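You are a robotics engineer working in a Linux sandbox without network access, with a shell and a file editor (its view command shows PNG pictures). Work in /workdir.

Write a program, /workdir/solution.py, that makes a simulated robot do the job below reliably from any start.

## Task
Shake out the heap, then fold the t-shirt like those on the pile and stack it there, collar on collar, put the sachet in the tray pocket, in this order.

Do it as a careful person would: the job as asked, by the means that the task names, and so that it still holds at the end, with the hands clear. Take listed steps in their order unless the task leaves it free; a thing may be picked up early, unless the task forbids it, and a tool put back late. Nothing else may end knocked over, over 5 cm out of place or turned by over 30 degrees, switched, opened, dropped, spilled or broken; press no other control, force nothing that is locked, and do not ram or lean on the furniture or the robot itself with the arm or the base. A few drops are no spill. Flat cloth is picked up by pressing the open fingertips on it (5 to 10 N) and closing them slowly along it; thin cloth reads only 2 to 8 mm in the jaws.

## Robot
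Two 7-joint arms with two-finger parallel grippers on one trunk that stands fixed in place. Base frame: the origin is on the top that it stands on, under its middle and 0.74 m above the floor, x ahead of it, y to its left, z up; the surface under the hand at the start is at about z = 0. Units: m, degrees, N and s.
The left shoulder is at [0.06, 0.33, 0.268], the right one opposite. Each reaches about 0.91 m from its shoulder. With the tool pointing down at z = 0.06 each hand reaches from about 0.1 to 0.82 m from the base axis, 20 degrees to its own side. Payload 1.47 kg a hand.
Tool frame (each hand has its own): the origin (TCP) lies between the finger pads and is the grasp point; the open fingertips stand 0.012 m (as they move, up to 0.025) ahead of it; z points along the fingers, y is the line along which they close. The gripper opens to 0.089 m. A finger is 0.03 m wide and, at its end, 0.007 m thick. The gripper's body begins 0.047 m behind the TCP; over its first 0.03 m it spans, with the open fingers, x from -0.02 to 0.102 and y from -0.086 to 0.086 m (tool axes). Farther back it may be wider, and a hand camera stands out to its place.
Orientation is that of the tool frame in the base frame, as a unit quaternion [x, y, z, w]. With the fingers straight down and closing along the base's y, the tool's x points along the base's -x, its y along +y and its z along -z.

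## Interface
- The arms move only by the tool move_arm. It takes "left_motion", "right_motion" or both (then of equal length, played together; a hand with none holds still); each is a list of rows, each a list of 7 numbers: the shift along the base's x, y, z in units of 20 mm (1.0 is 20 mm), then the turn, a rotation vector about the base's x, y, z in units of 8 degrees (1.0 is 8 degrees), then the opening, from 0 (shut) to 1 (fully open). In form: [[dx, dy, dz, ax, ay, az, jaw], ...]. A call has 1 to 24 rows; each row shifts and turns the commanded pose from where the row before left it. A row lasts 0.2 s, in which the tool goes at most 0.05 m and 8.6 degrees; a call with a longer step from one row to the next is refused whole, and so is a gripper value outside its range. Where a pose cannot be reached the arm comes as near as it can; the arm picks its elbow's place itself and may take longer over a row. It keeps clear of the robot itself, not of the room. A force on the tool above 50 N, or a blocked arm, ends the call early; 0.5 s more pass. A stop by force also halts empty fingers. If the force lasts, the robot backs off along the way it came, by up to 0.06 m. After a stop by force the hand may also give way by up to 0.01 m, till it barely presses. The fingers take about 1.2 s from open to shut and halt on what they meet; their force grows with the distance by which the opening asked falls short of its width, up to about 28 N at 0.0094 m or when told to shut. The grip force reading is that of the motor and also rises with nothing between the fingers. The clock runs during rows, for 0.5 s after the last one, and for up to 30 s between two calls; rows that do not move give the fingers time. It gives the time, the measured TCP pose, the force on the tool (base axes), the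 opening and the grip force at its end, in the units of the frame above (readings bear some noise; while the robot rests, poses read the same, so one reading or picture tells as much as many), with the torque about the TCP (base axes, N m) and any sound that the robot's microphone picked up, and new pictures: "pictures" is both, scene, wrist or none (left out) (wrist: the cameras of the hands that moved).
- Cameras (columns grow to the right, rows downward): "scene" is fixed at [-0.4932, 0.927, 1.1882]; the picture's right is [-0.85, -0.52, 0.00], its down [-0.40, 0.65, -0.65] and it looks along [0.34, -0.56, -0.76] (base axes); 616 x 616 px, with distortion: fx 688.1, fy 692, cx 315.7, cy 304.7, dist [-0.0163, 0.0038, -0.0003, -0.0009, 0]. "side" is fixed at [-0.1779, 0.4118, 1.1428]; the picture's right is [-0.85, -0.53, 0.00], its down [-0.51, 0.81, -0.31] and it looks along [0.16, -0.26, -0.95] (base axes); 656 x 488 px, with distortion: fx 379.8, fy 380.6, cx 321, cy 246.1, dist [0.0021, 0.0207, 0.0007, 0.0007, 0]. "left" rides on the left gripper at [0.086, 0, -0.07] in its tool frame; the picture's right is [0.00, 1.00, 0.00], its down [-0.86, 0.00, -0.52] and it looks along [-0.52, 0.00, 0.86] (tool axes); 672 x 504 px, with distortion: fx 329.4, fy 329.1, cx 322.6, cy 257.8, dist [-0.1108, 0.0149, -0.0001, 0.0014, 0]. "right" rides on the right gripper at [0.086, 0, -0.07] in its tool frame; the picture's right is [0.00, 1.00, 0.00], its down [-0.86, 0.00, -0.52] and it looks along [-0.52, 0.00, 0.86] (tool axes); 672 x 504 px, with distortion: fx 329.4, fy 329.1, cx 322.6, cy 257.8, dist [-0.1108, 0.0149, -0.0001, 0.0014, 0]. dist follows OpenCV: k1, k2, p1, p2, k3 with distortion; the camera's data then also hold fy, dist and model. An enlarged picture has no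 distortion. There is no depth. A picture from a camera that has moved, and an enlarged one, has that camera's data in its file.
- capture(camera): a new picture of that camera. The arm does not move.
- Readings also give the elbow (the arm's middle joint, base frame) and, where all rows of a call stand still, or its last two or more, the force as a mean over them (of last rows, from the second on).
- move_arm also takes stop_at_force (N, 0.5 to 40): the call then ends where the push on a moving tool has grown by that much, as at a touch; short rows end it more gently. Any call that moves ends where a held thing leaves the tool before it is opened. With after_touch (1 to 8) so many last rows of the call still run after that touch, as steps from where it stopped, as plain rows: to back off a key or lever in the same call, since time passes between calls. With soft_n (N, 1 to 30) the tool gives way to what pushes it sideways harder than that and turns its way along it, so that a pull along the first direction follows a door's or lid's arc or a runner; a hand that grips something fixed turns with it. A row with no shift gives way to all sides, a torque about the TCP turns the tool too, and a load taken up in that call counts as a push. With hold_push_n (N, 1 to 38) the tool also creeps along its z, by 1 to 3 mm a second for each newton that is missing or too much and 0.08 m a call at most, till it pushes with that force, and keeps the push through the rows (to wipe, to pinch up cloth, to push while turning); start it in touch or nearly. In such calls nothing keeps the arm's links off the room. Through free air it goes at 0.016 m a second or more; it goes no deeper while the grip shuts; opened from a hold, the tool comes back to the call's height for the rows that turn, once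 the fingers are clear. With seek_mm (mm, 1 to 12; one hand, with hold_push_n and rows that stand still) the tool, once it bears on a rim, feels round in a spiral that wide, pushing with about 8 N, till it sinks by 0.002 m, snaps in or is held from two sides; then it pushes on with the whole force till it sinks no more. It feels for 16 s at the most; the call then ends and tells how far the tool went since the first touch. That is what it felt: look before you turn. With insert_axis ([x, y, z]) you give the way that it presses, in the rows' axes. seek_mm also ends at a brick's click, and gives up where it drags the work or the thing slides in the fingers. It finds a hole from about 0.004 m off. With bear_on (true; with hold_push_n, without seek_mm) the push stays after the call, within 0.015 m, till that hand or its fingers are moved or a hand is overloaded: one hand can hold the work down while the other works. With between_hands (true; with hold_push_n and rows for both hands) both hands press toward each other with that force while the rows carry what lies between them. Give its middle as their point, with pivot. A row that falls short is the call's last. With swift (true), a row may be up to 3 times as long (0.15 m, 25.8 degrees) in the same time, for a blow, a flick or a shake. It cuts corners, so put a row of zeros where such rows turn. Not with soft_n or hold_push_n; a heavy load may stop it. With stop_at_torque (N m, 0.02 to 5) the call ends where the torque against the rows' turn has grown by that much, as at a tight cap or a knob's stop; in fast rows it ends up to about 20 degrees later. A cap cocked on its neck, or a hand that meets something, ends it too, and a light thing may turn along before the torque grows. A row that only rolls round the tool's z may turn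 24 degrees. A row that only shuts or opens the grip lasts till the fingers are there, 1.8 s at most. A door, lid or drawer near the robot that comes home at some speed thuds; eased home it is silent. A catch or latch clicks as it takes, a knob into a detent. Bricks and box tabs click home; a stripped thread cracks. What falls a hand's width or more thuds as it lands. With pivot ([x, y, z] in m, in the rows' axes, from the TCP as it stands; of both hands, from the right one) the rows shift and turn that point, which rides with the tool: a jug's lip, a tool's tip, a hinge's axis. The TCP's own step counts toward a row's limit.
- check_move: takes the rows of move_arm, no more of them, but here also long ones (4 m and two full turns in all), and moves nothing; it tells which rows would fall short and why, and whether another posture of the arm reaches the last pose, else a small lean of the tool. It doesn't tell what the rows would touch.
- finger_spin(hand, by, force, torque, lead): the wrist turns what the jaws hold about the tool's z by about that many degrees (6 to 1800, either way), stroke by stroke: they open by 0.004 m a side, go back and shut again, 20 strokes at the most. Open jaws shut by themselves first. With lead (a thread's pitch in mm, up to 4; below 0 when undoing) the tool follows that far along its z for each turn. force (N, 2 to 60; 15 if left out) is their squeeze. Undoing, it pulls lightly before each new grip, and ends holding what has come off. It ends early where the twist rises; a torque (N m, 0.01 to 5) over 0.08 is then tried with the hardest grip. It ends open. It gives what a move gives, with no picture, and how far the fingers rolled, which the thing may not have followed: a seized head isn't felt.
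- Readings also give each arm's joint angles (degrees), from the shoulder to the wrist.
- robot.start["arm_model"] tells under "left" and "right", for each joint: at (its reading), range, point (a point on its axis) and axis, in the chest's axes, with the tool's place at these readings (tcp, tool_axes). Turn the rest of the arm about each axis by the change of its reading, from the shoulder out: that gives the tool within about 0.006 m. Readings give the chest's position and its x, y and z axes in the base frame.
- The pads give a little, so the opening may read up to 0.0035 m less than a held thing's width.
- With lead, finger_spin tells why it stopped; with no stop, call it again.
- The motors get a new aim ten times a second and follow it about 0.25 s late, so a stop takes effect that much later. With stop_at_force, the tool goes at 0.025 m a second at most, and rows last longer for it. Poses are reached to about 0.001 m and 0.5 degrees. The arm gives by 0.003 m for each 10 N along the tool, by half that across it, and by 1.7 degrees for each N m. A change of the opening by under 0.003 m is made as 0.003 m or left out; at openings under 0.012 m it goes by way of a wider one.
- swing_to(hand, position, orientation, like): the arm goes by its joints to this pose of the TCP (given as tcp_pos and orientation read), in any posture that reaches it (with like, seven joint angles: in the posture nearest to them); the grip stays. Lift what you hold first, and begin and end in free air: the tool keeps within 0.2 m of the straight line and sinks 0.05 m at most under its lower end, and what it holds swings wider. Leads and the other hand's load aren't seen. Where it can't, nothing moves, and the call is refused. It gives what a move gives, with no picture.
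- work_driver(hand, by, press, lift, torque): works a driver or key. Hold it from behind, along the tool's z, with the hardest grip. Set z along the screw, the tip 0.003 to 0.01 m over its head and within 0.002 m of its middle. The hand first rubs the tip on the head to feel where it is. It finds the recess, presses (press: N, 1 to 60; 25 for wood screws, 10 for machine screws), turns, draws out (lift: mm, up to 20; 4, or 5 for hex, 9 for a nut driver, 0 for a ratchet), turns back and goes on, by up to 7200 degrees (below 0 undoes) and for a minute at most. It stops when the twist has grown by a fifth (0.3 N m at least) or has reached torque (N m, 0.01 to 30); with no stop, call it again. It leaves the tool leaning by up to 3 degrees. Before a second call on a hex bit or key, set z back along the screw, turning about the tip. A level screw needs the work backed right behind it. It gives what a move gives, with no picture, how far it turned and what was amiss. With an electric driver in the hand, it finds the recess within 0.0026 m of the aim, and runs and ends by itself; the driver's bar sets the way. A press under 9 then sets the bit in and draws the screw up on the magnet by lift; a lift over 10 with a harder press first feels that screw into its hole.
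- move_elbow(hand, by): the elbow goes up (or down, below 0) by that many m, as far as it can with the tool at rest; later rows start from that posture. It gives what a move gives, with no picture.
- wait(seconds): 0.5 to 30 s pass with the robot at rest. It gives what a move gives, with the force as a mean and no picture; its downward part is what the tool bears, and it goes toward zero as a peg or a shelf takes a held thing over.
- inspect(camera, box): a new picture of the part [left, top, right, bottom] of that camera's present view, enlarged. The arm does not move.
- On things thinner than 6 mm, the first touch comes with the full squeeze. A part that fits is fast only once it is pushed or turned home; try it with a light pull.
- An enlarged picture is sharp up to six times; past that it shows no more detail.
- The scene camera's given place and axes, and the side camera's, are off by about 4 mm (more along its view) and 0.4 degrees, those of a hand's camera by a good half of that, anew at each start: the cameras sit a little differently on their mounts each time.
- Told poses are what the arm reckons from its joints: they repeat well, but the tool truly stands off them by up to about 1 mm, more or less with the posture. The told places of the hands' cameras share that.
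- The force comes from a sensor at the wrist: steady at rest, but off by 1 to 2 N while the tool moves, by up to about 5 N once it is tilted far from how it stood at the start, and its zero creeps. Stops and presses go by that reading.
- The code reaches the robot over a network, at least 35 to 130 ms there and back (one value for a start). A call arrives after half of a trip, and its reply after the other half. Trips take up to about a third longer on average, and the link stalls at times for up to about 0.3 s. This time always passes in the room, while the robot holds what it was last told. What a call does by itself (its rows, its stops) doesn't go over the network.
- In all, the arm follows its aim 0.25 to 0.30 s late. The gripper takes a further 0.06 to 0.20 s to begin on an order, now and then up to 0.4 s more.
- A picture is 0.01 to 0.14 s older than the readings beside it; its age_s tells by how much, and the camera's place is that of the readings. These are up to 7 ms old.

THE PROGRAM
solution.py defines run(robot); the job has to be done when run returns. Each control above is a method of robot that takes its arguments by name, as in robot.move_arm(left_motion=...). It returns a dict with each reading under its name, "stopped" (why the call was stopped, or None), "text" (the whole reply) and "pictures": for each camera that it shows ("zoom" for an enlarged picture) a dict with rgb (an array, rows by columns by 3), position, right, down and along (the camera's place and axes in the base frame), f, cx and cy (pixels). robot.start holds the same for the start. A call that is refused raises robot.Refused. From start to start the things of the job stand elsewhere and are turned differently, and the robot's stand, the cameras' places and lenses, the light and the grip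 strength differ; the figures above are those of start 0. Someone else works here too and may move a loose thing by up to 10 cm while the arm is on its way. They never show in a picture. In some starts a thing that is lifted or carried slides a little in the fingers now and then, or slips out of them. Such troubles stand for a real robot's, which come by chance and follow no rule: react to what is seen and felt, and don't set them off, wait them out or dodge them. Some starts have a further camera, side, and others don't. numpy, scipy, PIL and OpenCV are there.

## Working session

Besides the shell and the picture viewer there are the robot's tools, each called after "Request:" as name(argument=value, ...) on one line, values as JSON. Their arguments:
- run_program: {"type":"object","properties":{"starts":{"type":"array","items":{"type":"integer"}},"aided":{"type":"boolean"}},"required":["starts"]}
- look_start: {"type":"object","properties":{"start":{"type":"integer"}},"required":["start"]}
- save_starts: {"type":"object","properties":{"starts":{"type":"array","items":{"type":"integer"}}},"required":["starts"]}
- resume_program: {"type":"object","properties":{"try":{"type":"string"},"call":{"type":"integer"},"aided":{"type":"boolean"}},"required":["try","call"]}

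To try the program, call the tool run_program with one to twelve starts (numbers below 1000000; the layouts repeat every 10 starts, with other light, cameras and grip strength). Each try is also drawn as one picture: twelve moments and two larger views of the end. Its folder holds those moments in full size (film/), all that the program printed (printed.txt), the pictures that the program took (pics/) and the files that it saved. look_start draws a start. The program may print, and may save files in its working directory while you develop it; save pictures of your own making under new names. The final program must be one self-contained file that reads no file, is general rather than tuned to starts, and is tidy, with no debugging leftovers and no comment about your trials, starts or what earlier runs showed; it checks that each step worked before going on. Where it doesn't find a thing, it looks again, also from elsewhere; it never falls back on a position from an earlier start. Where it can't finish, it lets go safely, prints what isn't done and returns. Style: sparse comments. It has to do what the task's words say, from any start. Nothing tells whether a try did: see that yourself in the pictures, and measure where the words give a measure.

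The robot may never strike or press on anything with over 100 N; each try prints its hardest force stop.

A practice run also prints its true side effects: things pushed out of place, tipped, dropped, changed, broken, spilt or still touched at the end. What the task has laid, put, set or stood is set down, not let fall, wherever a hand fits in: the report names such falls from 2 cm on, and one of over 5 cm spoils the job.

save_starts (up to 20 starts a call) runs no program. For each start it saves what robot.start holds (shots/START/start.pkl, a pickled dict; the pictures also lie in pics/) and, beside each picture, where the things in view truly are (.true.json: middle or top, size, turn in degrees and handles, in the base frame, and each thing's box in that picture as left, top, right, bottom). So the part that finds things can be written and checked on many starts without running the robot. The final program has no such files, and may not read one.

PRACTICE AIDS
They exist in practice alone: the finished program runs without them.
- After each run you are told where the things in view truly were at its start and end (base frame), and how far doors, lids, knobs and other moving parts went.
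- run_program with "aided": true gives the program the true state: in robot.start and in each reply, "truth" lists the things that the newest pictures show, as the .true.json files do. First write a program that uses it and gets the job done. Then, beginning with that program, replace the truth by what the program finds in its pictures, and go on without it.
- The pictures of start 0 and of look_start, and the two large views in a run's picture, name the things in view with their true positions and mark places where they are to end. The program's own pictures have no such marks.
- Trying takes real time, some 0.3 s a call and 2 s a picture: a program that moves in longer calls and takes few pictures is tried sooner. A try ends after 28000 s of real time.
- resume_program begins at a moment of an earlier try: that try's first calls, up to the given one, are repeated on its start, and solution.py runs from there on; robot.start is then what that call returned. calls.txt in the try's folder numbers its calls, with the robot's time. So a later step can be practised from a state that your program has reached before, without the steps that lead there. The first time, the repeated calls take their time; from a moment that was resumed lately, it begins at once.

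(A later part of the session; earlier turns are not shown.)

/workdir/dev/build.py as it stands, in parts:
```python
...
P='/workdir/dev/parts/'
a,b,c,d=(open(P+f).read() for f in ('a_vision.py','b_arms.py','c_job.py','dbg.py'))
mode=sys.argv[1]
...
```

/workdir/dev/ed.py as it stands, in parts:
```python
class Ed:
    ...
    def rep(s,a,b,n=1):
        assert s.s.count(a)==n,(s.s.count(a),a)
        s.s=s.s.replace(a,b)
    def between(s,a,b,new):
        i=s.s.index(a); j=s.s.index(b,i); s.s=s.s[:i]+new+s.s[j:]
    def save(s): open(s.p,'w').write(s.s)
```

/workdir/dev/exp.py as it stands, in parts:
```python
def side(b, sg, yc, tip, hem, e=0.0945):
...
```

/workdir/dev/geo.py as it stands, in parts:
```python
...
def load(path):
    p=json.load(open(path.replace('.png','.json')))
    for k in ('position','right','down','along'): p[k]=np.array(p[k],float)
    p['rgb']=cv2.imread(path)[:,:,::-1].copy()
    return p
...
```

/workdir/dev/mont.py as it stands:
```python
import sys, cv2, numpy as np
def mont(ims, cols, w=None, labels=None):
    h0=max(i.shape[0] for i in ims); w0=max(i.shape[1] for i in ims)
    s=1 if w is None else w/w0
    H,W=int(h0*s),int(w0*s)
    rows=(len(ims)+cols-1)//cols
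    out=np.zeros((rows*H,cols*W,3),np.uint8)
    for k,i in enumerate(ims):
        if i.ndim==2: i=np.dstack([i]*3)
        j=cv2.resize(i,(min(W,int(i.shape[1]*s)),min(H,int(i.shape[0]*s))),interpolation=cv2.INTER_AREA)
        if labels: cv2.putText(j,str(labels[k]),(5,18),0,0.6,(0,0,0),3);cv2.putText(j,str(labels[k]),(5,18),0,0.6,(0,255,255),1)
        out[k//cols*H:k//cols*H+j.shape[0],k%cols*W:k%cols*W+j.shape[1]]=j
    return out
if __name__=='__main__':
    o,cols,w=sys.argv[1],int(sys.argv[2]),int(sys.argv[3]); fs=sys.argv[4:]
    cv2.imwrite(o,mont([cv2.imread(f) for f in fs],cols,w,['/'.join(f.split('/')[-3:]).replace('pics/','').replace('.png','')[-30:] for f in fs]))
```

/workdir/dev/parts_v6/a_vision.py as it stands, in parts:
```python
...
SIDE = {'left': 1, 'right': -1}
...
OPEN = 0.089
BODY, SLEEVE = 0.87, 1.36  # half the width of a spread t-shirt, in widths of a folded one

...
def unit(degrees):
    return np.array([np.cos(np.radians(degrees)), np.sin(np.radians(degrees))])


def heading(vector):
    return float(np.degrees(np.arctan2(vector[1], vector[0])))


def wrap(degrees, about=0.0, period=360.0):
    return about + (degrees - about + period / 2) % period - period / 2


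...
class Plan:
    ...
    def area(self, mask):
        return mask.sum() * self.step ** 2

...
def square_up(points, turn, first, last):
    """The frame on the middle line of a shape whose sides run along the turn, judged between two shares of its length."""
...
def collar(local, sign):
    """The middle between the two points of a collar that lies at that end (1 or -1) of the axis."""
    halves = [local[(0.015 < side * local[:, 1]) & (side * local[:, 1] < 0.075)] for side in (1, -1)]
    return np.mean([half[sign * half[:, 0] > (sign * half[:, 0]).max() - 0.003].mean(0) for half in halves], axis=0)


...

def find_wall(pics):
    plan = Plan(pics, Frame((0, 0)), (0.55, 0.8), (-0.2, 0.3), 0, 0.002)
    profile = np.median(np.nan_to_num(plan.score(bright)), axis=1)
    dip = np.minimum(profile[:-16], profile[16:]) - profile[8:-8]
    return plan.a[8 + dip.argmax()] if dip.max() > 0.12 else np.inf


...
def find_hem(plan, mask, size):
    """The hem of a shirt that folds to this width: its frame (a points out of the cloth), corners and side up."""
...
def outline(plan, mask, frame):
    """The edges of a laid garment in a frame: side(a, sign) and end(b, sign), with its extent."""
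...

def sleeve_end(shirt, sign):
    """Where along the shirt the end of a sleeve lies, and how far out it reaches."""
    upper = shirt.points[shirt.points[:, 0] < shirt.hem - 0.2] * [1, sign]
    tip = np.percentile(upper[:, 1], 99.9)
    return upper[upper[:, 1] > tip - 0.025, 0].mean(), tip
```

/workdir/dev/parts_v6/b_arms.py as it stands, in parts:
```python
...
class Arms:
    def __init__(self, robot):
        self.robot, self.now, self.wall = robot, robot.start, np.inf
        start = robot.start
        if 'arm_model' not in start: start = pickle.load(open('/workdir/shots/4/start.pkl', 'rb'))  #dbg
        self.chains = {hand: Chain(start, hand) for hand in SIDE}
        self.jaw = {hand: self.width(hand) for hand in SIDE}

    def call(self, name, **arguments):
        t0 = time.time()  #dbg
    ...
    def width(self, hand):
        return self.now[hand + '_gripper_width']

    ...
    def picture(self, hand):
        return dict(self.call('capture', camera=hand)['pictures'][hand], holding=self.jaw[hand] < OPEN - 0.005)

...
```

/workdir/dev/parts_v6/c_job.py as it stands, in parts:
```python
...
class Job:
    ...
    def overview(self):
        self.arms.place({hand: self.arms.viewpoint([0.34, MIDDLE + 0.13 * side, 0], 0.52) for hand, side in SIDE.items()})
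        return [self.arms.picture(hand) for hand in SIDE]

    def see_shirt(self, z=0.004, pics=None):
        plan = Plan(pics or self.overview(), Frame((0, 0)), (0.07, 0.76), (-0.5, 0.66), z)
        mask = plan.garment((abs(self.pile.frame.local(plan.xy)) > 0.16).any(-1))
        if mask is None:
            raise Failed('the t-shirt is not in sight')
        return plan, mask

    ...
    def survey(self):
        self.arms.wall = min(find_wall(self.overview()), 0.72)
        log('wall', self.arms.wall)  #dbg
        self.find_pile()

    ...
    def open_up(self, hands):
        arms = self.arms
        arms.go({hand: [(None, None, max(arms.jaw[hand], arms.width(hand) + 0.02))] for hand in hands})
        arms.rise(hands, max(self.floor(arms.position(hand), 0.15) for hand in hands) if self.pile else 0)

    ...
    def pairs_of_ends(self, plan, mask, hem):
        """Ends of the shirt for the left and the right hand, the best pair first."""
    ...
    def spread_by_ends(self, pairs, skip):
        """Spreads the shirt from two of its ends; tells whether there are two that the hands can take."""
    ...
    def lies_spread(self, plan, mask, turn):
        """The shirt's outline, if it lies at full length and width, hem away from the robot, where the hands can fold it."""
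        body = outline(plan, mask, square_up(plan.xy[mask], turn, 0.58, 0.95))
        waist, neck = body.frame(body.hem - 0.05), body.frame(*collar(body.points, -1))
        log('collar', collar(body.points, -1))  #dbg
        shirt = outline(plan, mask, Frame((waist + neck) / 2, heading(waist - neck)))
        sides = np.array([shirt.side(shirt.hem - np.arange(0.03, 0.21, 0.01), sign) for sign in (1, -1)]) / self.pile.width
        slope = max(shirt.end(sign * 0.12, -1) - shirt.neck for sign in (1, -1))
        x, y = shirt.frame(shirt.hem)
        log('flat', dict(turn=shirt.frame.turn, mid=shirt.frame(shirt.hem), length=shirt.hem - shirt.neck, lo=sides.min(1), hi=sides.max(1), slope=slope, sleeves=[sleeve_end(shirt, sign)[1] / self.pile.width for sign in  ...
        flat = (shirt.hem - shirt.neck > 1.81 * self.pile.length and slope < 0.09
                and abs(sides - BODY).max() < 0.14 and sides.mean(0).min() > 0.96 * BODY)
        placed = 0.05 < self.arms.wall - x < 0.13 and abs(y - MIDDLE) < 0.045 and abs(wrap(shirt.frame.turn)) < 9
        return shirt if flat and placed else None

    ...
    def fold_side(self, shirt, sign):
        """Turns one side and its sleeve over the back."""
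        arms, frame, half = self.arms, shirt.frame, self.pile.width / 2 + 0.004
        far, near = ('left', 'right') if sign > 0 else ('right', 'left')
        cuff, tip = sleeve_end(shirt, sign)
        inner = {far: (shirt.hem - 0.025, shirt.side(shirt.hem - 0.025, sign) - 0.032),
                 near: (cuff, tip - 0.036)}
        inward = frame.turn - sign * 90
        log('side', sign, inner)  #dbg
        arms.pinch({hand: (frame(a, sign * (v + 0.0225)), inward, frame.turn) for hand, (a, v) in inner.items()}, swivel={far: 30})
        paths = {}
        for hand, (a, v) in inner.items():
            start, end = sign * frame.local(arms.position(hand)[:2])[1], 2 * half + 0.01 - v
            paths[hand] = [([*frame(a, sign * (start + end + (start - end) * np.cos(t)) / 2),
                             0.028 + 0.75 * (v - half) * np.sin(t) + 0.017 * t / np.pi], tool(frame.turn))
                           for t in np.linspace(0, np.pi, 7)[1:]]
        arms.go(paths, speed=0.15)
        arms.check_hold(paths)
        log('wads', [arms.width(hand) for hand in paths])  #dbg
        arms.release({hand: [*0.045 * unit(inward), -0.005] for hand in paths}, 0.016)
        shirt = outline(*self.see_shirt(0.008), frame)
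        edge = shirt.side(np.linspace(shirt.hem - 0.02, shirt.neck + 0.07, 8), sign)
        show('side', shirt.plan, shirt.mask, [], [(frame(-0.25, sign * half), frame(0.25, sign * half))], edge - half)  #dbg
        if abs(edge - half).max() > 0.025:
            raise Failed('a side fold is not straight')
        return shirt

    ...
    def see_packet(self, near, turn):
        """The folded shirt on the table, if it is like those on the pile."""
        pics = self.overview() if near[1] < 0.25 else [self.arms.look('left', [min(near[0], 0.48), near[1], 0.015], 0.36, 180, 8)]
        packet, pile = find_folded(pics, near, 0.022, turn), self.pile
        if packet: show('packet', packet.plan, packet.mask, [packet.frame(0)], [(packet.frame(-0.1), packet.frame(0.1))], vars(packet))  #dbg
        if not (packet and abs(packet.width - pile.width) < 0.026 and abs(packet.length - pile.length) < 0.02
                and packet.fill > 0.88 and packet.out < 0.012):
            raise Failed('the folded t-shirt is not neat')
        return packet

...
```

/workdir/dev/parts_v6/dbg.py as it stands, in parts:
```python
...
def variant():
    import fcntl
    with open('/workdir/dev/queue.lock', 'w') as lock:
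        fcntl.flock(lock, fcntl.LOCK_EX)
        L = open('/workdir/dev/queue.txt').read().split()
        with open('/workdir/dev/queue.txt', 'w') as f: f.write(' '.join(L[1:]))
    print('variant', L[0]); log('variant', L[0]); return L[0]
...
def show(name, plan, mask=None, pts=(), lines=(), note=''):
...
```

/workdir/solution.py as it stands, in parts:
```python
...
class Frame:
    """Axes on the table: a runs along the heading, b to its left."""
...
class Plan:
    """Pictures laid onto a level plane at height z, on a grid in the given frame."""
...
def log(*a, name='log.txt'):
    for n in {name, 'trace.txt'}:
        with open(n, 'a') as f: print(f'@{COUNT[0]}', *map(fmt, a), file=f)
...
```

View /workdir/view/a.jpg

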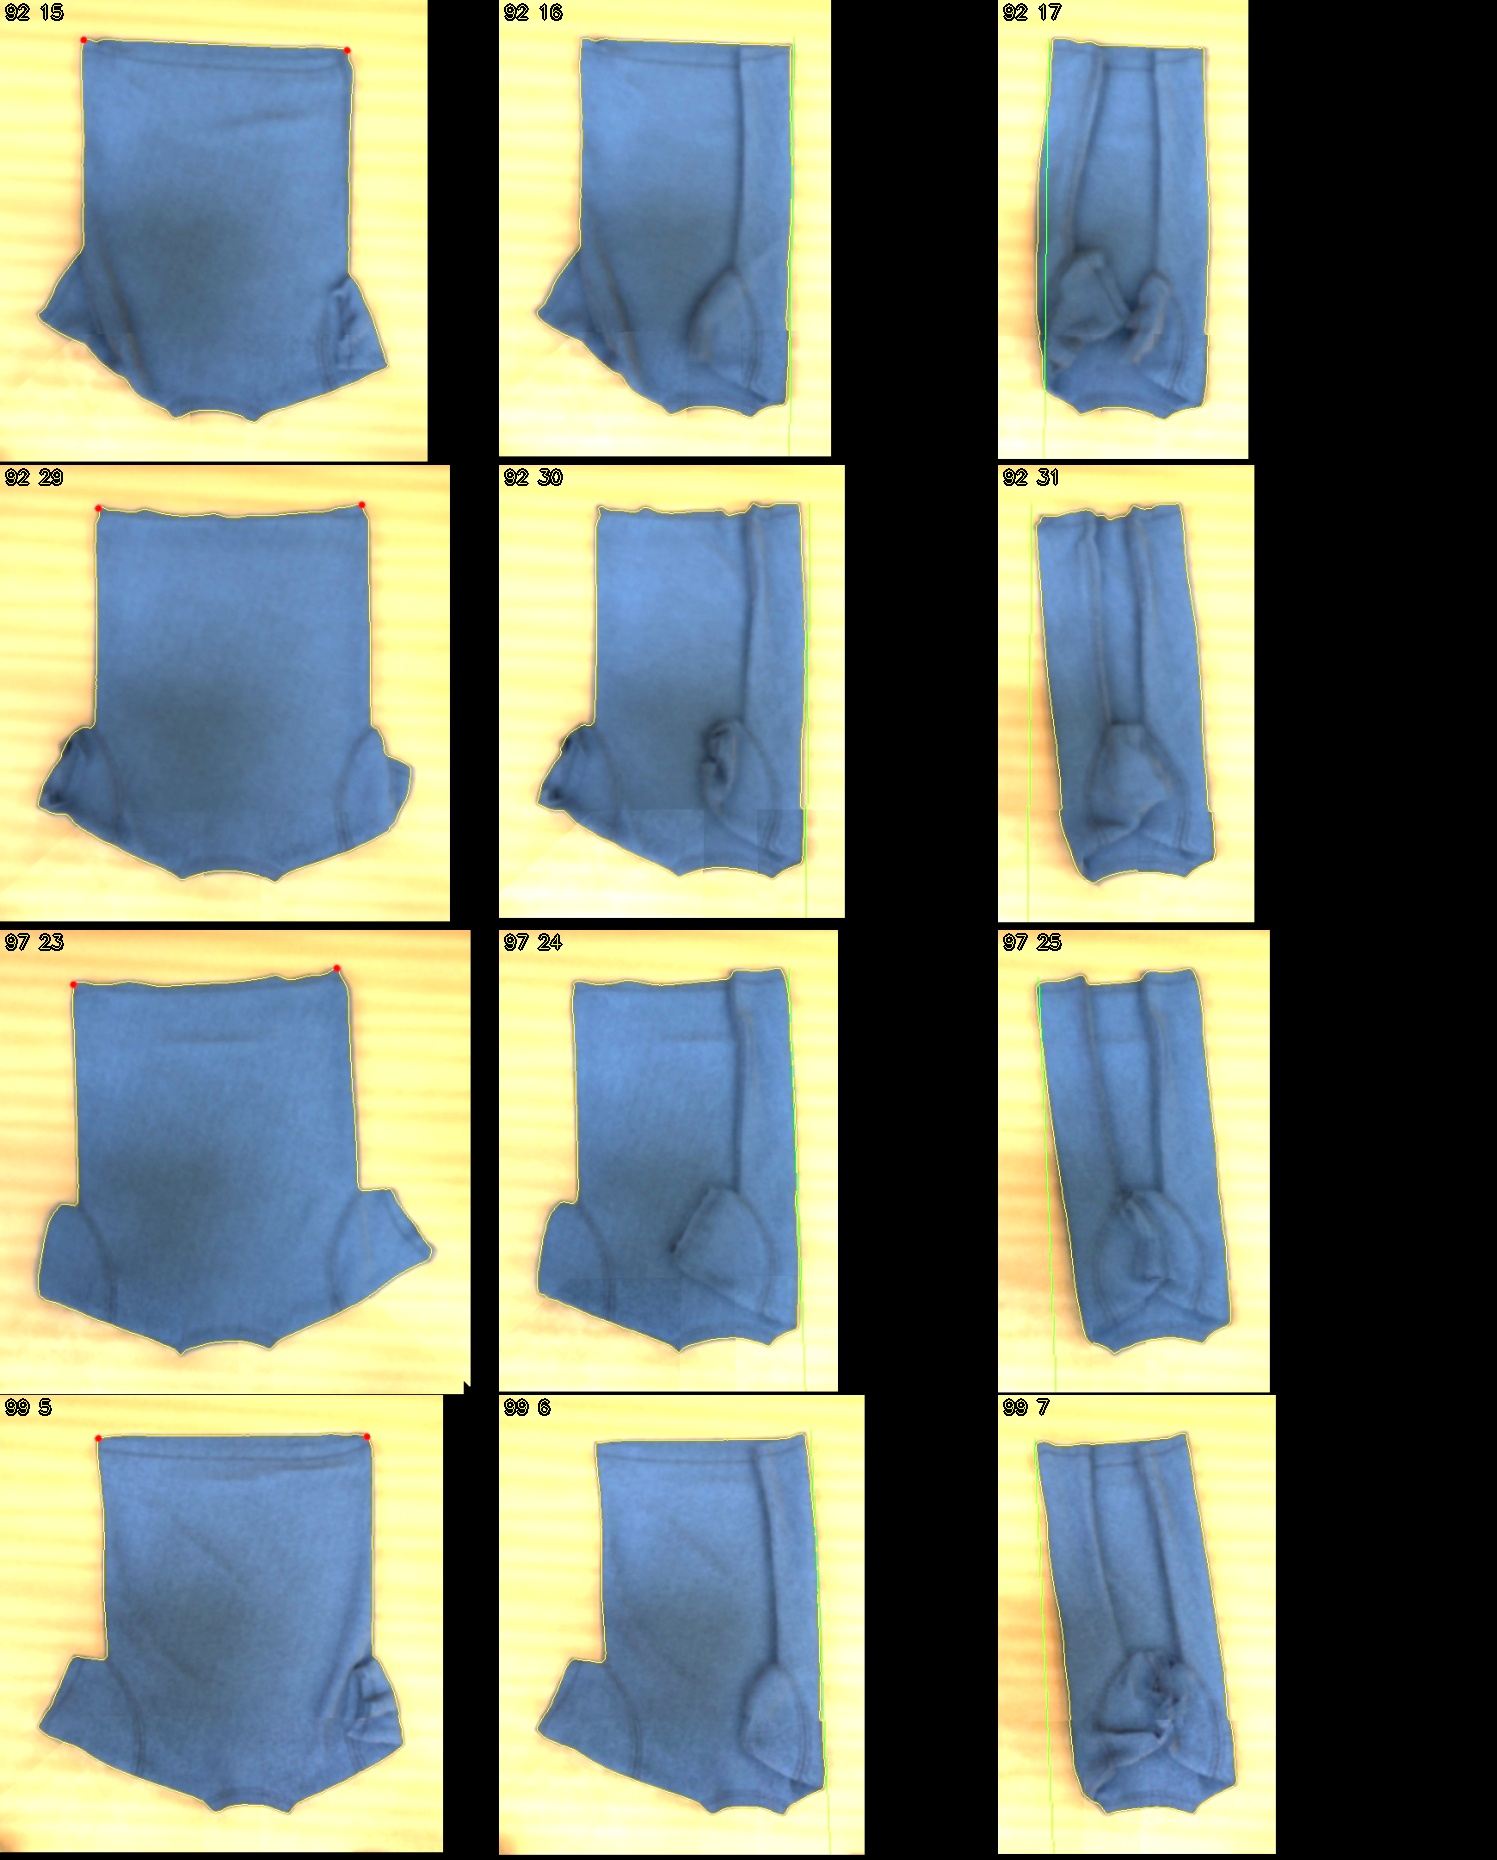

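```bash
cd /workdir; for s in 94 95 101 102 103; do echo == $s; cat runs/039_start$s/log.txt | grep -v -e pull -e collar -e wads -e hover -e 'pile {' -e 'park for' -e ' side -*1 ' -e pocket -e sachet -e ' take ' -e 'grip 0' -e height -e across | sed -e 's/corners: {[^}]*}, //' -e 's/narrowest.*//' -e 's/lo: .*slope/slope/'| cut -c1-150; done; for s in 96 98 100; do echo == $s; grep -e span -e flat -e smooth runs/039_start$s/log.txt | cut -c1-190; done; grep -A45 stacked runs/039_start100/log.txt | cut -c1-160
```

```text
== 94
@0 variant climb1
@4 wall 0.696
@11 d02 spread [0.029, None]
@13 d03 ends {right: [[ 0.345 -0.258], 100.281, 190.281], left: [[ 0.263 -0.085], 321.269, 231.269]}
@22 span 0.429
@29 d04 spread [0.101, {frame: F([0.277 0.037] -176.0), face_up: True, score: 0.819}]
@29 hem grips {left: [[0.288 0.181], 4, 274.000], right: [[ 0.299 -0.098], 4, 94.000]} True
@38 span 0.294
@48 d05 spread [0.140, {frame: F([0.602 0.027] 0.0), face_up: False, score: 0.948}]
@48 flat {turn: 0.916, mid: [0.599 0.027], length: 0.440, slope: 0.043, sleeves: [1.297, 1.030], 
@48 smooth -1
@58 d06 spread [0.144, {frame: F([0.597 0.022] 0.0), face_up: False, score: 0.916}]
@58 flat {turn: 1.403, mid: [0.594 0.021], length: 0.431, slope: 0.039, sleeves: [1.348, 1.346], 
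@70 d07 side [-0.006 -0.004 -0.004 -0.004 -0.005 -0.005 -0.004 -0.003]
@82 d08 side [ 0.001 -0.001  0.     0.002 -0.001 -0.004 -0.004 -0.007]
@94 d09 packet {frame: F([0.529 0.021] 1.8), width: 0.179, length: 0.229, z: 0.022, fill: 0.925, out: 0.004, motif: [-0.062  0.008]}
@106 d11 packet {frame: F([0.456 0.599] 5.6), width: 0.187, length: 0.230, z: 0.022, fill: 0.923, out: 0.002, motif: [-0.063  0.009]}
@115 INJECTED
@123 stacked [[0.068 0.001], 0.320, 0.050]
@135 FAILED the t-shirt does not lie square on the pile
@147 d14 spread [0.038, None]
@150 d15 ends {right: [[0.544 0.02 ], 161.807, 251.807], left: [[0.466 0.303], 264.916, 174.916]}
@159 span 0.375
@166 d16 spread [0.101, {frame: F([0.442 0.217] 104.0), face_up: True, score: 0.733}]
@166 hem grips {left: [[0.578 0.212], 284, 194.000], right: [[0.317 0.172], 284, 194.000]} True
@175 span 0.289
@185 d17 spread [0.131, {frame: F([0.607 0.032] 0.0), face_up: False, score: 0.914}]
@185 flat {turn: -0.601, mid: [0.606 0.029], length: 0.438, slope: 0.071, sleeves: [0.936, 1.249], 
@197 d18 side [-0.014 -0.011 -0.008 -0.008 -0.01  -0.009 -0.008 -0.006]
@209 d19 side [-0.004 -0.002 -0.    -0.003 -0.008 -0.015 -0.016 -0.008]
@222 d20 packet {frame: F([0.52  0.039] 2.5), width: 0.179, length: 0.214, z: 0.022, fill: 0.917, out: 0.004, motif: [-0.077  0.004]}
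@234 d22 packet {frame: F([0.45  0.577] -2.4), width: 0.188, length: 0.222, z: 0.022, fill: 0.903, out: 0.004, motif: [-0.073  0.01 ]}
@245 d24 packet {frame: F([0.447 0.594] 0.6), width: 0.190, length: 0.220, z: 0.022, fill: 0.906, out: 0.005, motif: [-0.072  0.012]}
@259 stacked [[ 0.005 -0.003], -1.666, 0.078]
== 95
@0 variant deep
@4 wall 0.698
@11 d02 spread [0.027, None]
@13 d03 ends {right: [[ 0.34  -0.273], 94.325, 184.325], left: [[ 0.289 -0.105], 314.538, 224.538]}
@18 FAILED stopped in row 4 (left hand): the held thing left the tool; the commanded pose is now the measured one
@30 d04 spread [0.043, None]
@32 d05 ends {right: [[ 0.309 -0.235], 77.609, 167.609], left: [[0.429 0.034], 276.620, 186.620]}
@41 span 0.381
@48 d06 spread [0.099, None]
@48 d07 ends {right: [[ 0.574 -0.15 ], 148.374, 238.374], left: [[ 0.232 -0.032], 21.834, 111.834]}
@57 span 0.378
@64 d08 spread [0.114, None]
@64 d09 ends {right: [[ 0.217 -0.06 ], 28.696, 118.696], left: [[0.582 0.207], 224.151, 134.151]}
@73 span 0.473
@80 d10 spread [0.099, {frame: F([0.282 0.042] 176.0), face_up: False, score: 0.767}]
@80 hem grips {left: [[ 0.292 -0.09 ], 356, 266.000], right: [[0.297 0.153], 356, 266.000]} False
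@80 d11 ends {right: [[ 0.558 -0.199], 109.614, 199.614], left: [[ 0.289 -0.036], 359.025, 269.025]}
@89 span 0.338
@96 d12 spread [0.108, None]
@96 d13 ends {right: [[ 0.61  -0.115], 143.535, 233.535], left: [[0.209 0.035], 344.901, 254.901]}
@105 span 0.444
@112 d14 spread [0.099, {frame: F([0.292 0.017] -176.0), face_up: False, score: 0.881}]
@112 hem grips {left: [[ 0.316 -0.116], 4, 94.000], right: [[0.296 0.152], 4, 94.000]} False
@112 d15 ends {right: [[ 0.553 -0.186], 91.848, 181.848], left: [[ 0.312 -0.125], 50.789, 140.789]}
@121 span 0.294
@128 d16 spread [0.102, {frame: F([0.437 0.222] 84.0), face_up: False, score: 0.949}]
@128 hem grips {left: [[0.299 0.216], 264, 174.000], right: [[0.57  0.189], 264, 174.000]} False
@128 d17 ends {right: [[ 0.208 -0.033], 0.795, 90.795], left: [[0.29  0.219], 311.122, 221.122]}
@137 span 0.300
@144 d18 spread [0.114, {frame: F([0.442 0.207] 76.0), face_up: True, score: 0.710}]
@144 hem grips {left: [[0.569 0.184], 256, 166.000], right: [[0.331 0.225], 256, 166.000]} True
@145 tight -0.057
@153 span 0.282
@163 d19 spread [0.136, {frame: F([0.602 0.032] 0.0), face_up: False, score: 0.968}]
@163 flat {turn: 0.737, mid: [0.604 0.031], length: 0.432, slope: 0.039, sleeves: [1.224, 1.022], 
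@175 d20 side [-0.008 -0.006 -0.003 -0.     0.    -0.    -0.002 -0.003]
@187 d21 side [-0.005 -0.004 -0.006 -0.007 -0.009 -0.011 -0.014 -0.015]
@200 d22 packet {frame: F([0.55  0.035] 3.4), width: 0.185, length: 0.239, z: 0.022, fill: 0.934, out: 0.003, motif: [-0.059 -0.012]}
@212 d24 packet {frame: F([0.473 0.656] 17.6), width: 0.191, length: 0.240, z: 0.022, fill: 0.945, out: 0.003, motif: [-0.058 -0.012]}
@226 stacked [[ 0.012 -0.008], -4.020, 0.078]
== 101
@4 wall 0.694
@11 d02 spread [0.029, None]
@13 d03 ends {right: [[ 0.35  -0.272], 110.134, 200.134], left: [[ 0.24  -0.114], 330.449, 240.449]}
@22 span 0.433
@29 d04 spread [0.100, {frame: F([0.282 0.042] -180.0), face_up: True, score: 0.798}]
@29 hem grips {left: [[0.294 0.177], 0, 270.000], right: [[ 0.302 -0.098], 0, 90.000]} True
@38 span 0.289
@48 d05 spread [0.140, {frame: F([0.597 0.027] 0.0), face_up: False, score: 0.893}]
@48 flat {turn: 3.760, mid: [0.599 0.032], length: 0.439, slope: 0.042, sleeves: [1.374, 0.996], 
@48 smooth -1
@58 d06 spread [0.140, {frame: F([0.587 0.007] 0.0), face_up: False, score: 0.901}]
@58 flat {turn: 0.241, mid: [0.584 0.004], length: 0.419, slope: 0.042, sleeves: [1.392, 1.322], 
@70 d07 side [-0.006 -0.004 -0.003 -0.003 -0.006 -0.011 -0.007 -0.005]
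@82 d08 side [0.003 0.006 0.007 0.005 0.003 0.001 0.006 0.006]
@88 INJECTED
@88 FAILED injected
@100 d09 spread [0.044, None]
@103 d10 ends {right: [[ 0.574 -0.072], 138.524, 228.524], left: [[0.361 0.087], 310.142, 220.142]}
@112 span 0.306
@119 d11 spread [0.031, None]
@122 d12 ends {right: [[ 0.554 -0.117], 117.196, 207.196], left: [[0.544 0.176], 278.419, 188.419]}
@131 span 0.322
@138 d13 spread [0.052, None]
@138 d14 ends {right: [[ 0.558 -0.125], 122.083, 212.083], left: [[0.384 0.038], 5.062, 275.062]}
@147 span 0.253
@154 d15 spread [0.114, {frame: F([0.562 0.027] 0.0), face_up: False, score: 0.770}]
@154 flat {turn: 3.475, mid: [0.56  0.032], length: 0.388, slope: 0.101, sleeves: [1.327, 1.028], 
@154 hem grips {left: [[0.55  0.148], 180, 270.000], right: [[ 0.556 -0.093], 180, 90.000]} True
@163 span 0.265
@173 d16 spread [0.128, {frame: F([0.617 0.027] 0.0), face_up: False, score: 0.903}]
@173 flat {turn: 1.255, mid: [0.611 0.026], length: 0.406, slope: 0.047, sleeves: [1.106, 1.211], 
@174 tight -0.050
@185 d17 side [-0.019 -0.016 -0.013 -0.008 -0.006 -0.007 -0.008 -0.008]
@197 d18 side [-0.05  -0.036 -0.028 -0.027 -0.028 -0.028 -0.027 -0.026]
@197 FAILED a side fold is not straight
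@201 d19 spread [0.069, None]
@201 d20 ends {right: [[ 0.233 -0.069], 45.674, 135.674], left: [[0.607 0.059], 218.134, 128.134]}
@210 span 0.454
@217 d21 spread [0.073, None]
@217 d22 ends {right: [[ 0.56  -0.182], 128.236, 218.236], left: [[0.358 0.102], 351.274, 261.274]}
@226 span 0.351
@233 d23 spread [0.064, None]
@233 d24 ends {right: [[0.32  0.155], 351.107, 261.107], left: [[0.56  0.225], 225.961, 135.961]}
@242 span 0.260
@249 d25 spread [0.107, None]
@249 d26 ends {right: [[ 0.563 -0.104], 132.719, 222.719], left: [[0.164 0.024], 5.814, 275.814]}
@258 span 0.409
@265 d27 spread [0.106, {frame: F([ 0.432 -0.148] -100.0), face_up: False, score: 0.697}]
@265 hem grips {left: [[ 0.557 -0.158], 80, 170.000], right: [[ 0.308 -0.117], 80, 170.000]} True
@274 span 0.279
@284 d28 spread [0.122, {frame: F([0.602 0.027] 0.0), face_up: False, score: 0.918}]
@284 flat {turn: -1.692, mid: [0.601 0.025], length: 0.421, slope: 0.043, sleeves: [0.972, 0.924], 
@284 hem grips {left: [[0.602 0.159], 180, 270.000], right: [[ 0.594 -0.1  ], 180, 90.000]} True
@293 span 0.278
@303 d29 spread [0.132, {frame: F([0.612 0.042] 0.0), face_up: False, score: 0.943}]
@303 flat {turn: 2.915, mid: [0.608 0.046], length: 0.432, slope: 0.054, sleeves: [1.119, 1.000], 
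@315 d30 side [-0.008 -0.007 -0.007 -0.01  -0.011 -0.016 -0.019 -0.019]
@327 d31 side [ 0.011  0.009  0.009  0.007  0.005  0.003  0.    -0.006]
== 102
@0 variant side
@4 wall 0.694
@11 d02 spread [0.029, None]
@13 d03 ends {right: [[ 0.309 -0.339], 88.416, 190], left: [[ 0.266 -0.154], 308.950, 218.950]}
@22 span 0.292
@29 d04 spread [0.057, None]
@29 d05 ends {right: [[ 0.577 -0.099], 129.982, 219.982], left: [[0.375 0.137], 348.146, 258.146]}
@38 span 0.332
@45 d06 spread [0.098, None]
@45 d07 ends {right: [[0.239 0.114], 324.896, 234.896], left: [[0.553 0.201], 226.729, 136.729]}
@54 span 0.341
@61 d08 spread [0.103, None]
@61 d09 ends {right: [[ 0.564 -0.13 ], 139.492, 229.492], left: [[0.24  0.127], 304.538, 214.538]}
@70 span 0.454
@77 d10 spread [0.099, {frame: F([0.287 0.042] 176.0), face_up: False, score: 0.793}]
@77 hem grips {left: [[ 0.295 -0.091], 356, 266.000], right: [[0.323 0.175], 356, 266.000]} False
@77 d11 ends {right: [[ 0.554 -0.206], 109.816, 199.816], left: [[ 0.292 -0.1  ], 41.199, 131.199]}
@86 span 0.310
@93 d12 spread [0.099, {frame: F([0.432 0.222] 84.0), face_up: True, score: 0.913}]
@93 hem grips {left: [[0.557 0.197], 264, 174.000], right: [[0.292 0.216], 264, 174.000]} True
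@102 span 0.270
@112 d13 spread [0.137, {frame: F([0.602 0.032] 0.0), face_up: False, score: 0.954}]
@112 flat {turn: 1.539, mid: [0.598 0.032], length: 0.423, slope: 0.031, sleeves: [1.140, 1.172], 
@124 d14 side [-0.02  -0.014 -0.011 -0.006 -0.003 -0.004 -0.004  0.002]
@130 INJECTED
@130 FAILED injected
@142 d15 spread [0.078, None]
@142 d16 ends {right: [[0.58  0.013], 181.269, 91.269], left: [[0.186 0.038], 358.535, 268.535]}
@151 span 0.437
@158 d17 spread [0.074, None]
@158 d18 ends {right: [[ 0.544 -0.183], 105.177, 195.177], left: [[0.4   0.192], 325.732, 235.732]}
@167 span 0.442
@174 d19 spread [0.051, None]
@174 d20 ends {right: [[0.366 0.084], 21.047, 111.047], left: [[0.55  0.236], 241.424, 151.424]}
@180 FAILED the cloth was not picked up
@192 d21 spread [0.045, None]
@194 d22 ends {right: [[ 0.572 -0.253], 113.472, 203.472], left: [[0.407 0.048], 272.160, 182.160]}
@203 span 0.427
@210 d23 spread [0.050, None]
@210 d24 ends {right: [[ 0.558 -0.187], 101.413, 191.413], left: [[ 0.426 -0.047], 7.829, 277.829]}
@219 span 0.203
@226 d25 spread [0.071, None]
@226 d26 ends {right: [[ 0.231 -0.067], 41.985, 131.985], left: [[0.548 0.13 ], 231.863, 141.863]}
@235 span 0.415
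@242 d27 spread [0.082, None]
@242 d28 ends {right: [[ 0.568 -0.174], 130.757, 220.757], left: [[ 0.334 -0.108], 357.817, 267.817]}
@251 span 0.237
@258 d29 spread [0.089, None]
@258 d30 ends {right: [[ 0.184 -0.047], 23.983, 113.983], left: [[0.546 0.143], 239.323, 149.323]}
@267 span 0.437
@274 d31 spread [0.073, None]
@274 d32 ends {right: [[ 0.56 -0.18], 108.157, 198.157], left: [[ 0.309 -0.048], 34.688, 124.688]}
@283 span 0.328
@290 d33 spread [0.105, None]
@290 d34 ends {right: [[0.16  0.035], 5.215, 95.215], left: [[0.563 0.178], 224.770, 134.770]}
@299 span 0.452
@306 d35 spread [0.099, {frame: F([0.272 0.042] -180.0), face_up: False, score: 0.878}]
@306 hem grips {left: [[ 0.287 -0.088], 0, 90.000], right: [[0.289 0.176], 0, 90.000]} False
@306 d36 ends {right: [[ 0.554 -0.196], 108.960, 198.960], left: [[ 0.287 -0.099], 46.483, 136.483]}
@315 span 0.309
@322 d37 spread [0.099, {frame: F([0.427 0.222] 84.0), face_up: False, score: 0.913}]
@322 hem grips {left: [[0.29  0.218], 264, 174.000], right: [[0.551 0.19 ], 264, 174.000]} True
@323 refused swing_to right [0.540, 0.190, 0.150] it found no way there; nothing moved
@324 refused swing_to right [0.540, 0.190, 0.150] it found no way there; nothing moved
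@324 FAILED it found no way there; nothing moved
@330 d38 spread [0.100, {frame: F([0.427 0.222] 84.0), face_up: False, score: 0.918}]
@330 hem grips {left: [[0.29  0.219], 264, 174.000], right: [[0.552 0.189], 264, 174.000]} True
== 103
@0 variant hem
@4 wall 0.700
@11 d02 spread [0.028, None]
@13 d03 ends {right: [[ 0.33  -0.362], 95.674, 190], left: [[ 0.263 -0.184], 316.162, 226.162]}
@22 span 0.428
@29 d04 spread [0.101, {frame: F([0.292 0.022] -176.0), face_up: True, score: 0.810}]
@29 hem grips {left: [[0.306 0.165], 4, 274.000], right: [[ 0.315 -0.107], 4, 94.000]} True
@35 INJECTED
@35 FAILED injected
@47 d05 spread [0.033, None]
@50 d06 ends {right: [[ 0.326 -0.13 ], 114.013, 204.013], left: [[0.435 0.05 ], 200.472, 110.472]}
@59 span 0.253
@66 d07 spread [0.115, {frame: F([0.467 0.207] 76.0), face_up: False, score: 0.869}]
@66 hem grips {left: [[0.343 0.218], 256, 166.000], right: [[0.58  0.164], 256, 166.000]} False
@66 d08 ends {right: [[ 0.211 -0.047], 353.022, 263.022], left: [[0.347 0.227], 288.605, 198.605]}
@75 span 0.331
@82 d09 spread [0.121, None]
@82 d10 ends {right: [[ 0.579 -0.113], 159.506, 249.506], left: [[0.193 0.011], 323.701, 233.701]}
@91 span 0.436
@98 d11 spread [0.096, None]
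@98 d12 ends {right: [[0.326 0.171], 317.605, 227.605], left: [[0.556 0.262], 250.851, 160.851]}
@107 span 0.292
@114 d13 spread [0.107, {frame: F([ 0.432 -0.148] -88.0), face_up: True, score: 0.947}]
@114 hem grips {left: [[ 0.294 -0.14 ], 92, 182.000], right: [[ 0.564 -0.116], 92, 182.000]} True
@123 span 0.290
@133 d14 spread [0.138, {frame: F([0.607 0.027] 0.0), face_up: False, score: 0.950}]
@133 flat {turn: -0.560, mid: [0.609 0.026], length: 0.437, slope: 0.043, sleeves: [1.263, 1.046], 
@145 d15 side [-0.007 -0.007 -0.006 -0.006 -0.007 -0.017 -0.01  -0.008]
@157 d16 side [-0.001 -0.003 -0.004 -0.008 -0.012 -0.017 -0.018 -0.019]
@170 d17 packet {frame: F([0.531 0.024] 1.6), width: 0.185, length: 0.221, z: 0.022, fill: 0.973, out: 0.005, motif: [-0.063 -0.001]}
@182 d19 packet {frame: F([0.453 0.625] 10.7), width: 0.186, length: 0.222, z: 0.022, fill: 0.969, out: 0.005, motif: [-0.062 -0.003]}
@196 stacked [[ 0.011 -0.003], -0.447, 0.072]
== 96
@22 span 0.429
@38 span 0.286
@48 flat {turn: 2.058, mid: [0.605 0.028], length: 0.441, lo: [0.855 0.865], hi: [0.893 0.878], slope: 0.042, sleeves: [1.340, 1.182], narrowest: 0.865, area: 0.143}
@48 smooth -1
@58 flat {turn: 2.862, mid: [0.601 0.025], length: 0.432, lo: [0.863 0.862], hi: [0.897 0.882], slope: 0.038, sleeves: [1.364, 1.345], narrowest: 0.870, area: 0.144}
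== 98
@22 span 0.433
@38 span 0.284
@48 flat {turn: 2.628, mid: [0.625 0.029], length: 0.443, lo: [0.867 0.847], hi: [0.89  0.885], slope: 0.038, sleeves: [1.324, 1.296], narrowest: 0.860, area: 0.147}
== 100
@22 span 0.428
@38 span 0.292
@48 flat {turn: 1.216, mid: [0.601 0.028], length: 0.444, lo: [0.878 0.874], hi: [0.904 0.897], slope: 0.047, sleeves: [1.348, 1.331], narrowest: 0.880, area: 0.146}
@111 stacked [[ 0.005 -0.001], -0.098, 0.078]
@115 d13 pocket {frame: F([-0.046  0.54 ] 1.6), length: 0.248, depth: 0.101}
@117 d14 sachet {at: [ 0.071 -0.154], turn: -19.654, z: 0.012, length: 0.071, width: 0.044, whole: True}
@120 take right 270 12
@122 hover {at: [ 0.071 -0.155], turn: -19.654, z: 0.012, length: 0.070, width: 0.047, whole: True}
@124 hover {at: [ 0.071 -0.156], turn: -19.592, z: 0.012, length: 0.070, width: 0.050, whole: True}
@127 grip 0.070
@134 d15 pocket {frame: F([-0.045  0.541] 1.3), length: 0.248, depth: 0.101}
@134 park for left {left: -0.112}
@137 d16 sachet {at: [0.42  0.029], turn: 119.358, z: 0.012, length: 0.069, width: 0.045, whole: True}
@139 take left 90 0
@141 hover {at: [0.419 0.028], turn: 119.055, z: 0.012, length: 0.068, width: 0.044, whole: True}
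@143 hover {at: [0.419 0.028], turn: 119.055, z: 0.012, length: 0.067, width: 0.045, whole: True}
@146 grip 0.070
@149 INJECTED
@149 FAILED injected
@153 d17 pocket {frame: F([-0.045  0.54 ] 1.5), length: 0.248, depth: 0.101}
@156 park for right {right: -0.030}
@165 d18 sachet {at: [0.332 0.64 ], turn: 6.582, z: 0.012, length: 0.063, width: 0.047, whole: False}
@168 take left 90 0
@170 hover {at: [0.327 0.642], turn: 8.130, z: 0.012, length: 0.068, width: 0.044, whole: True}
@172 hover {at: [0.327 0.642], turn: 8.673, z: 0.012, length: 0.067, width: 0.045, whole: True}
@174 FAILED a finger came down on something
@178 d19 pocket {frame: F([-0.045  0.541] 1.4), length: 0.248, depth: 0.101}
@180 d20 sachet {at: [0.327 0.642], turn: 7.595, z: 0.012, length: 0.069, width: 0.045, whole: True}
@182 take left 90 0
@184 hover {at: [0.327 0.642], turn: 8.746, z: 0.012, length: 0.068, width: 0.044, whole: True}
@186 hover {at: [0.327 0.642], turn: 8.820, z: 0.012, length: 0.067, width: 0.045, whole: True}
@189 grip 0.070
@192 d21 pocket2 {frame: F([-0.033  0.545] 1.9), length: 0.247, depth: 0.039}
@192 FAILED the tray has moved
@202 d22 pocket {frame: F([-0.036  0.545] 1.0), length: 0.248, depth: 0.103}
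@206 d23 sachet {at: [0.423 0.032], turn: 126.870, z: 0.012, length: 0.069, width: 0.045, whole: True}
@208 take left 90 0
@210 hover {at: [0.422 0.03 ], turn: 127.569, z: 0.012, length: 0.067, width: 0.044, whole: True}
@212 hover {at: [0.422 0.03 ], turn: 127.057, z: 0.012, length: 0.067, width: 0.045, whole: True}
@215 grip 0.070
@218 d24 pocket2 {frame: F([-0.031  0.482] 1.8), length: 0.121, depth: 0.053}
@220 height 0.020
@224 d25 pocket {frame: F([-0.035  0.545] 1.2), length: 0.248, depth: 0.102}
@224 d26 sachet {at: [0.008 0.585], turn: 90.000, z: 0.020, length: 0.069, width: 0.044, whole: True}
@224 in pocket [0.044 0.039] 88.795
```

```bash
cd /workdir; cat > /tmp/q.py <<'E'
import sys,glob,re; sys.path[:0]=['/workdir','/workdir/dev']
from solution import *
from geo import load
from mont import mont
ims=[];names=[]
for d in ['039_start102','037_start86','037_start90','037_start91','037_start82','039_start94','039_start96','039_start97','039_start98','039_start100','039_start101','039_start103']:
    L=open(f'/workdir/runs/{d}/log.txt').read()
    m=re.search(r'left: \[\[ *(\S+) +(\S+) *\], (\S+),',L); at=np.array([float(m[1]),float(m[2])]); inw=float(m[3]); span=re.search(r'span (\S+)',L)[1]
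    op=0.038 if d>'039' else 0.045
    f=sorted(glob.glob(f'/workdir/runs/{d}/pics/01[4-9]_right.png'))[0]
    plan=Plan([load(f)],Frame(at,inw),(-0.04,0.08),(-0.07,0.07),0.006,0.0004)
    im=np.ascontiguousarray(np.moveaxis(plan.views[0][0],0,-1)[:,:,::-1]); im=cv2.convertScaleAbs(im,alpha=150/np.median(im[200:,100:250,0]))
    px=lambda a,b:(int((b+0.07)/0.0004),int((a+0.04)/0.0004))
    for s in (1,-1): cv2.rectangle(im,px(s*op/2,-0.015),px(s*(op/2+0.007),0.015),(0,0,255),1)
    ims.append(im[::-1,::-1]); names.append(d[9:]+' '+span)
cv2.imwrite('/workdir/view/a.jpg',mont(ims,4,350,names))
E
python /tmp/q.py
```

```text
(no output)
```

View /workdir/view/a.jpg

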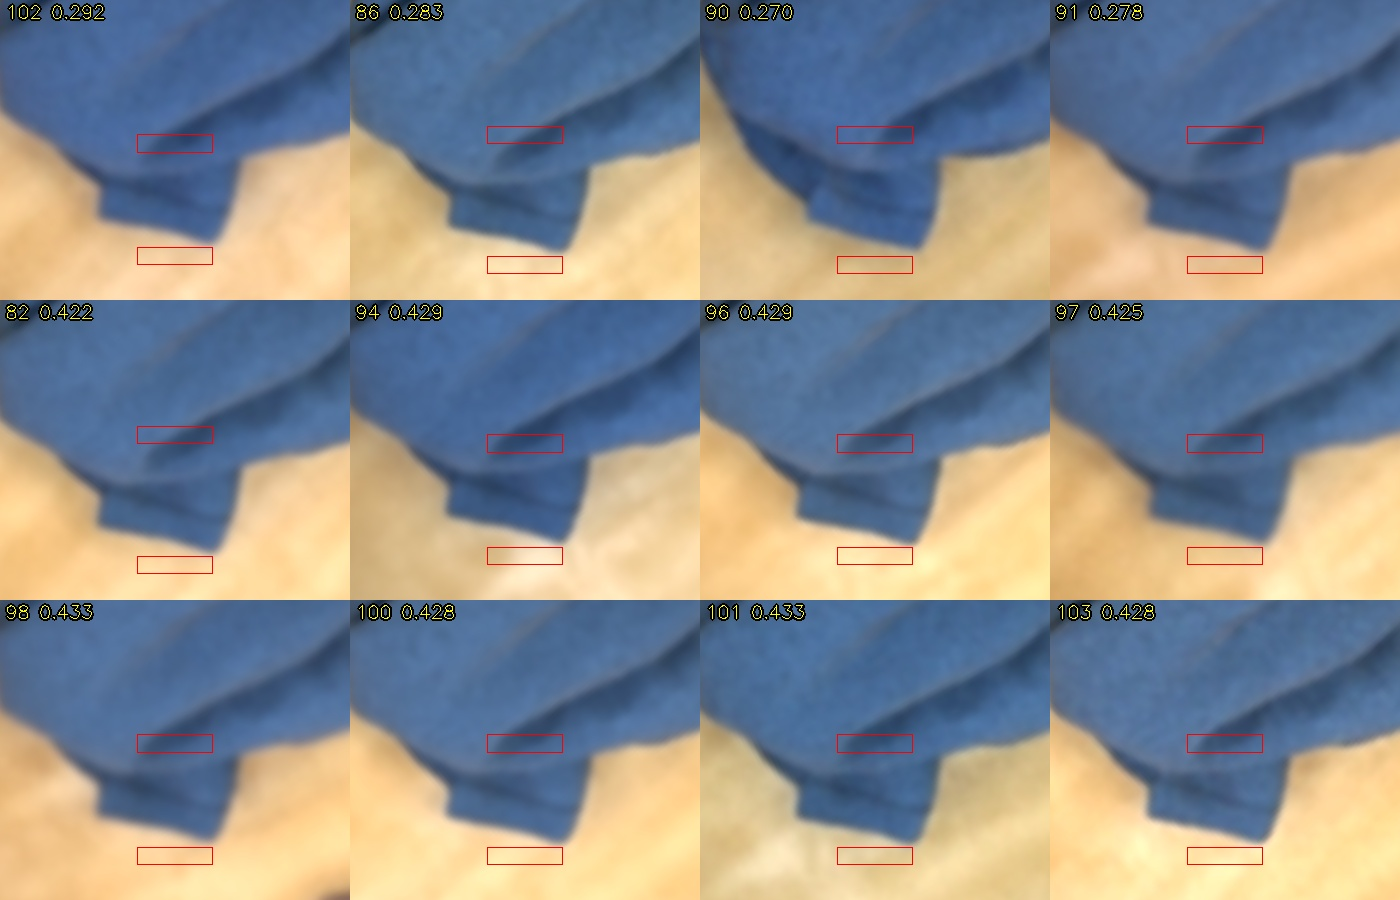

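```bash
cd /workdir; cat > /tmp/e.py <<'E'
import sys; sys.path.insert(0,'/workdir/dev')
from ed import Ed
a=Ed('a_vision.py')
a.rep("""BODY, SLEEVE = 0.87, 1.36""","""WOOD = np.array([1.265, 1.0, 0.625])
BODY, SLEEVE = 0.87, 1.36""")
a.rep("""def find_wall(pics):""",'''def white_balance(pic):
    """The gains that take a camera's colour cast off the wooden table."""
    (rgb, seen), = Plan([pic], Frame((0, 0)), (0.25, 0.62), (-0.3, 0.3), 0, 0.004).views
    table = np.median(rgb[:, seen], axis=1)
    return np.clip(WOOD * table[1] / table, 0.8, 1.25)


def find_wall(pics):''')
a.rep("""def sleeve_end(shirt, sign):""",'''def centred(plan, mask, frame):
    """The outline of a shirt in the frame through its collar and the place where the given frame meets its waist."""
    for _ in range(2):
        body = outline(plan, mask, frame)
        waist, neck = frame(body.hem - 0.05), frame(*collar(body.points, -1))
        frame = Frame((waist + neck) / 2, heading(waist - neck))
    return outline(plan, mask, frame)


def sleeve_end(shirt, sign):''')
a.save()
b=Ed('b_arms.py')
b.rep("""        self.jaw = {hand: self.width(hand) for hand in SIDE}
""","""        self.jaw = {hand: self.width(hand) for hand in SIDE}
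        self.gains = {hand: 1.0 for hand in SIDE}
""")
b.rep("""        return dict(self.call('capture', camera=hand)['pictures'][hand], holding=self.jaw[hand] < OPEN - 0.005)""",
"""        pic = self.call('capture', camera=hand)['pictures'][hand]
        return dict(pic, rgb=pic['rgb'] * self.gains[hand], holding=self.jaw[hand] < OPEN - 0.005)""")
b.save()
c=Ed('c_job.py')
c.rep("""        self.arms.wall = min(find_wall(self.overview()), 0.72)
""","""        pics = self.overview()
        self.arms.wall = min(find_wall(pics), 0.72)
        self.arms.gains = {hand: white_balance(pic) for hand, pic in zip(SIDE, pics)}
""")
c.rep("log('wall', self.arms.wall)","log('wall', self.arms.wall, self.arms.gains)")
c.between("        body = outline(plan, mask, square_up(plan.xy[mask], turn, 0.58, 0.95))","        sides = np.array([shirt.side(","        shirt = centred(plan, mask, square_up(plan.xy[mask], turn, 0.58, 0.95))\n")
c.rep("""        shirt = outline(*self.see_shirt(0.008), frame)
""","""        shirt = centred(*self.see_shirt(0.008), frame)
        frame = shirt.frame  #dbg
""")
c.save()
E
python /tmp/e.py
cat > dev/x7.py <<'E'
def run(robot):
    v = variant(); kind, off = v[0], float(v[1:]) / 1000
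    job = Job(robot); arms = job.arms
    job.survey()
    plan, mask = job.see_shirt()
    _pinch = arms.pinch
    def pinch(grips, opening, keep):
        at, inward, yaw = grips['left']
        if kind == 'A':
            yaw2 = wrap(yaw + 90, 250, 180)
            grips = dict(grips, left=(at + off * unit(inward), inward, yaw2))
            extra[0] = yaw2 - yaw
        else:
            grips = dict(grips, left=(at + (off - 0.019) * unit(inward), inward, yaw))
        log('grips', grips)
        _pinch(grips, opening, keep=keep)
        log('widths', arms.width('left'), arms.width('right'))
    extra = [0]
    arms.pinch = pinch
    _lift, _sweep = job.lift_and_shake, job.sweep
    def lift(yaws):
        yaws['left'] += extra[0]
        return _lift(yaws)
    job.lift_and_shake = lift
    try:
        job.spread_by_ends(job.pairs_of_ends(plan, mask, None), 0)
    except Failed as f:
        log('FAILED', f); job.open_up(SIDE); return
    plan, mask = job.see_shirt()
    hem = find_hem(plan, mask, job.pile.width)
    show('spread', plan, mask, [hem.frame(*c) for c in hem.corners.values()] if hem else [], [], [plan.area(mask), hem and vars(hem)])
E
echo "A-5 A0 A5 A10 B3 B7 B11 B15 A0 A5 B7 B11" > dev/queue.txt; python dev/build.py dev dev/x7.py
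```

```text
1279 lines
```

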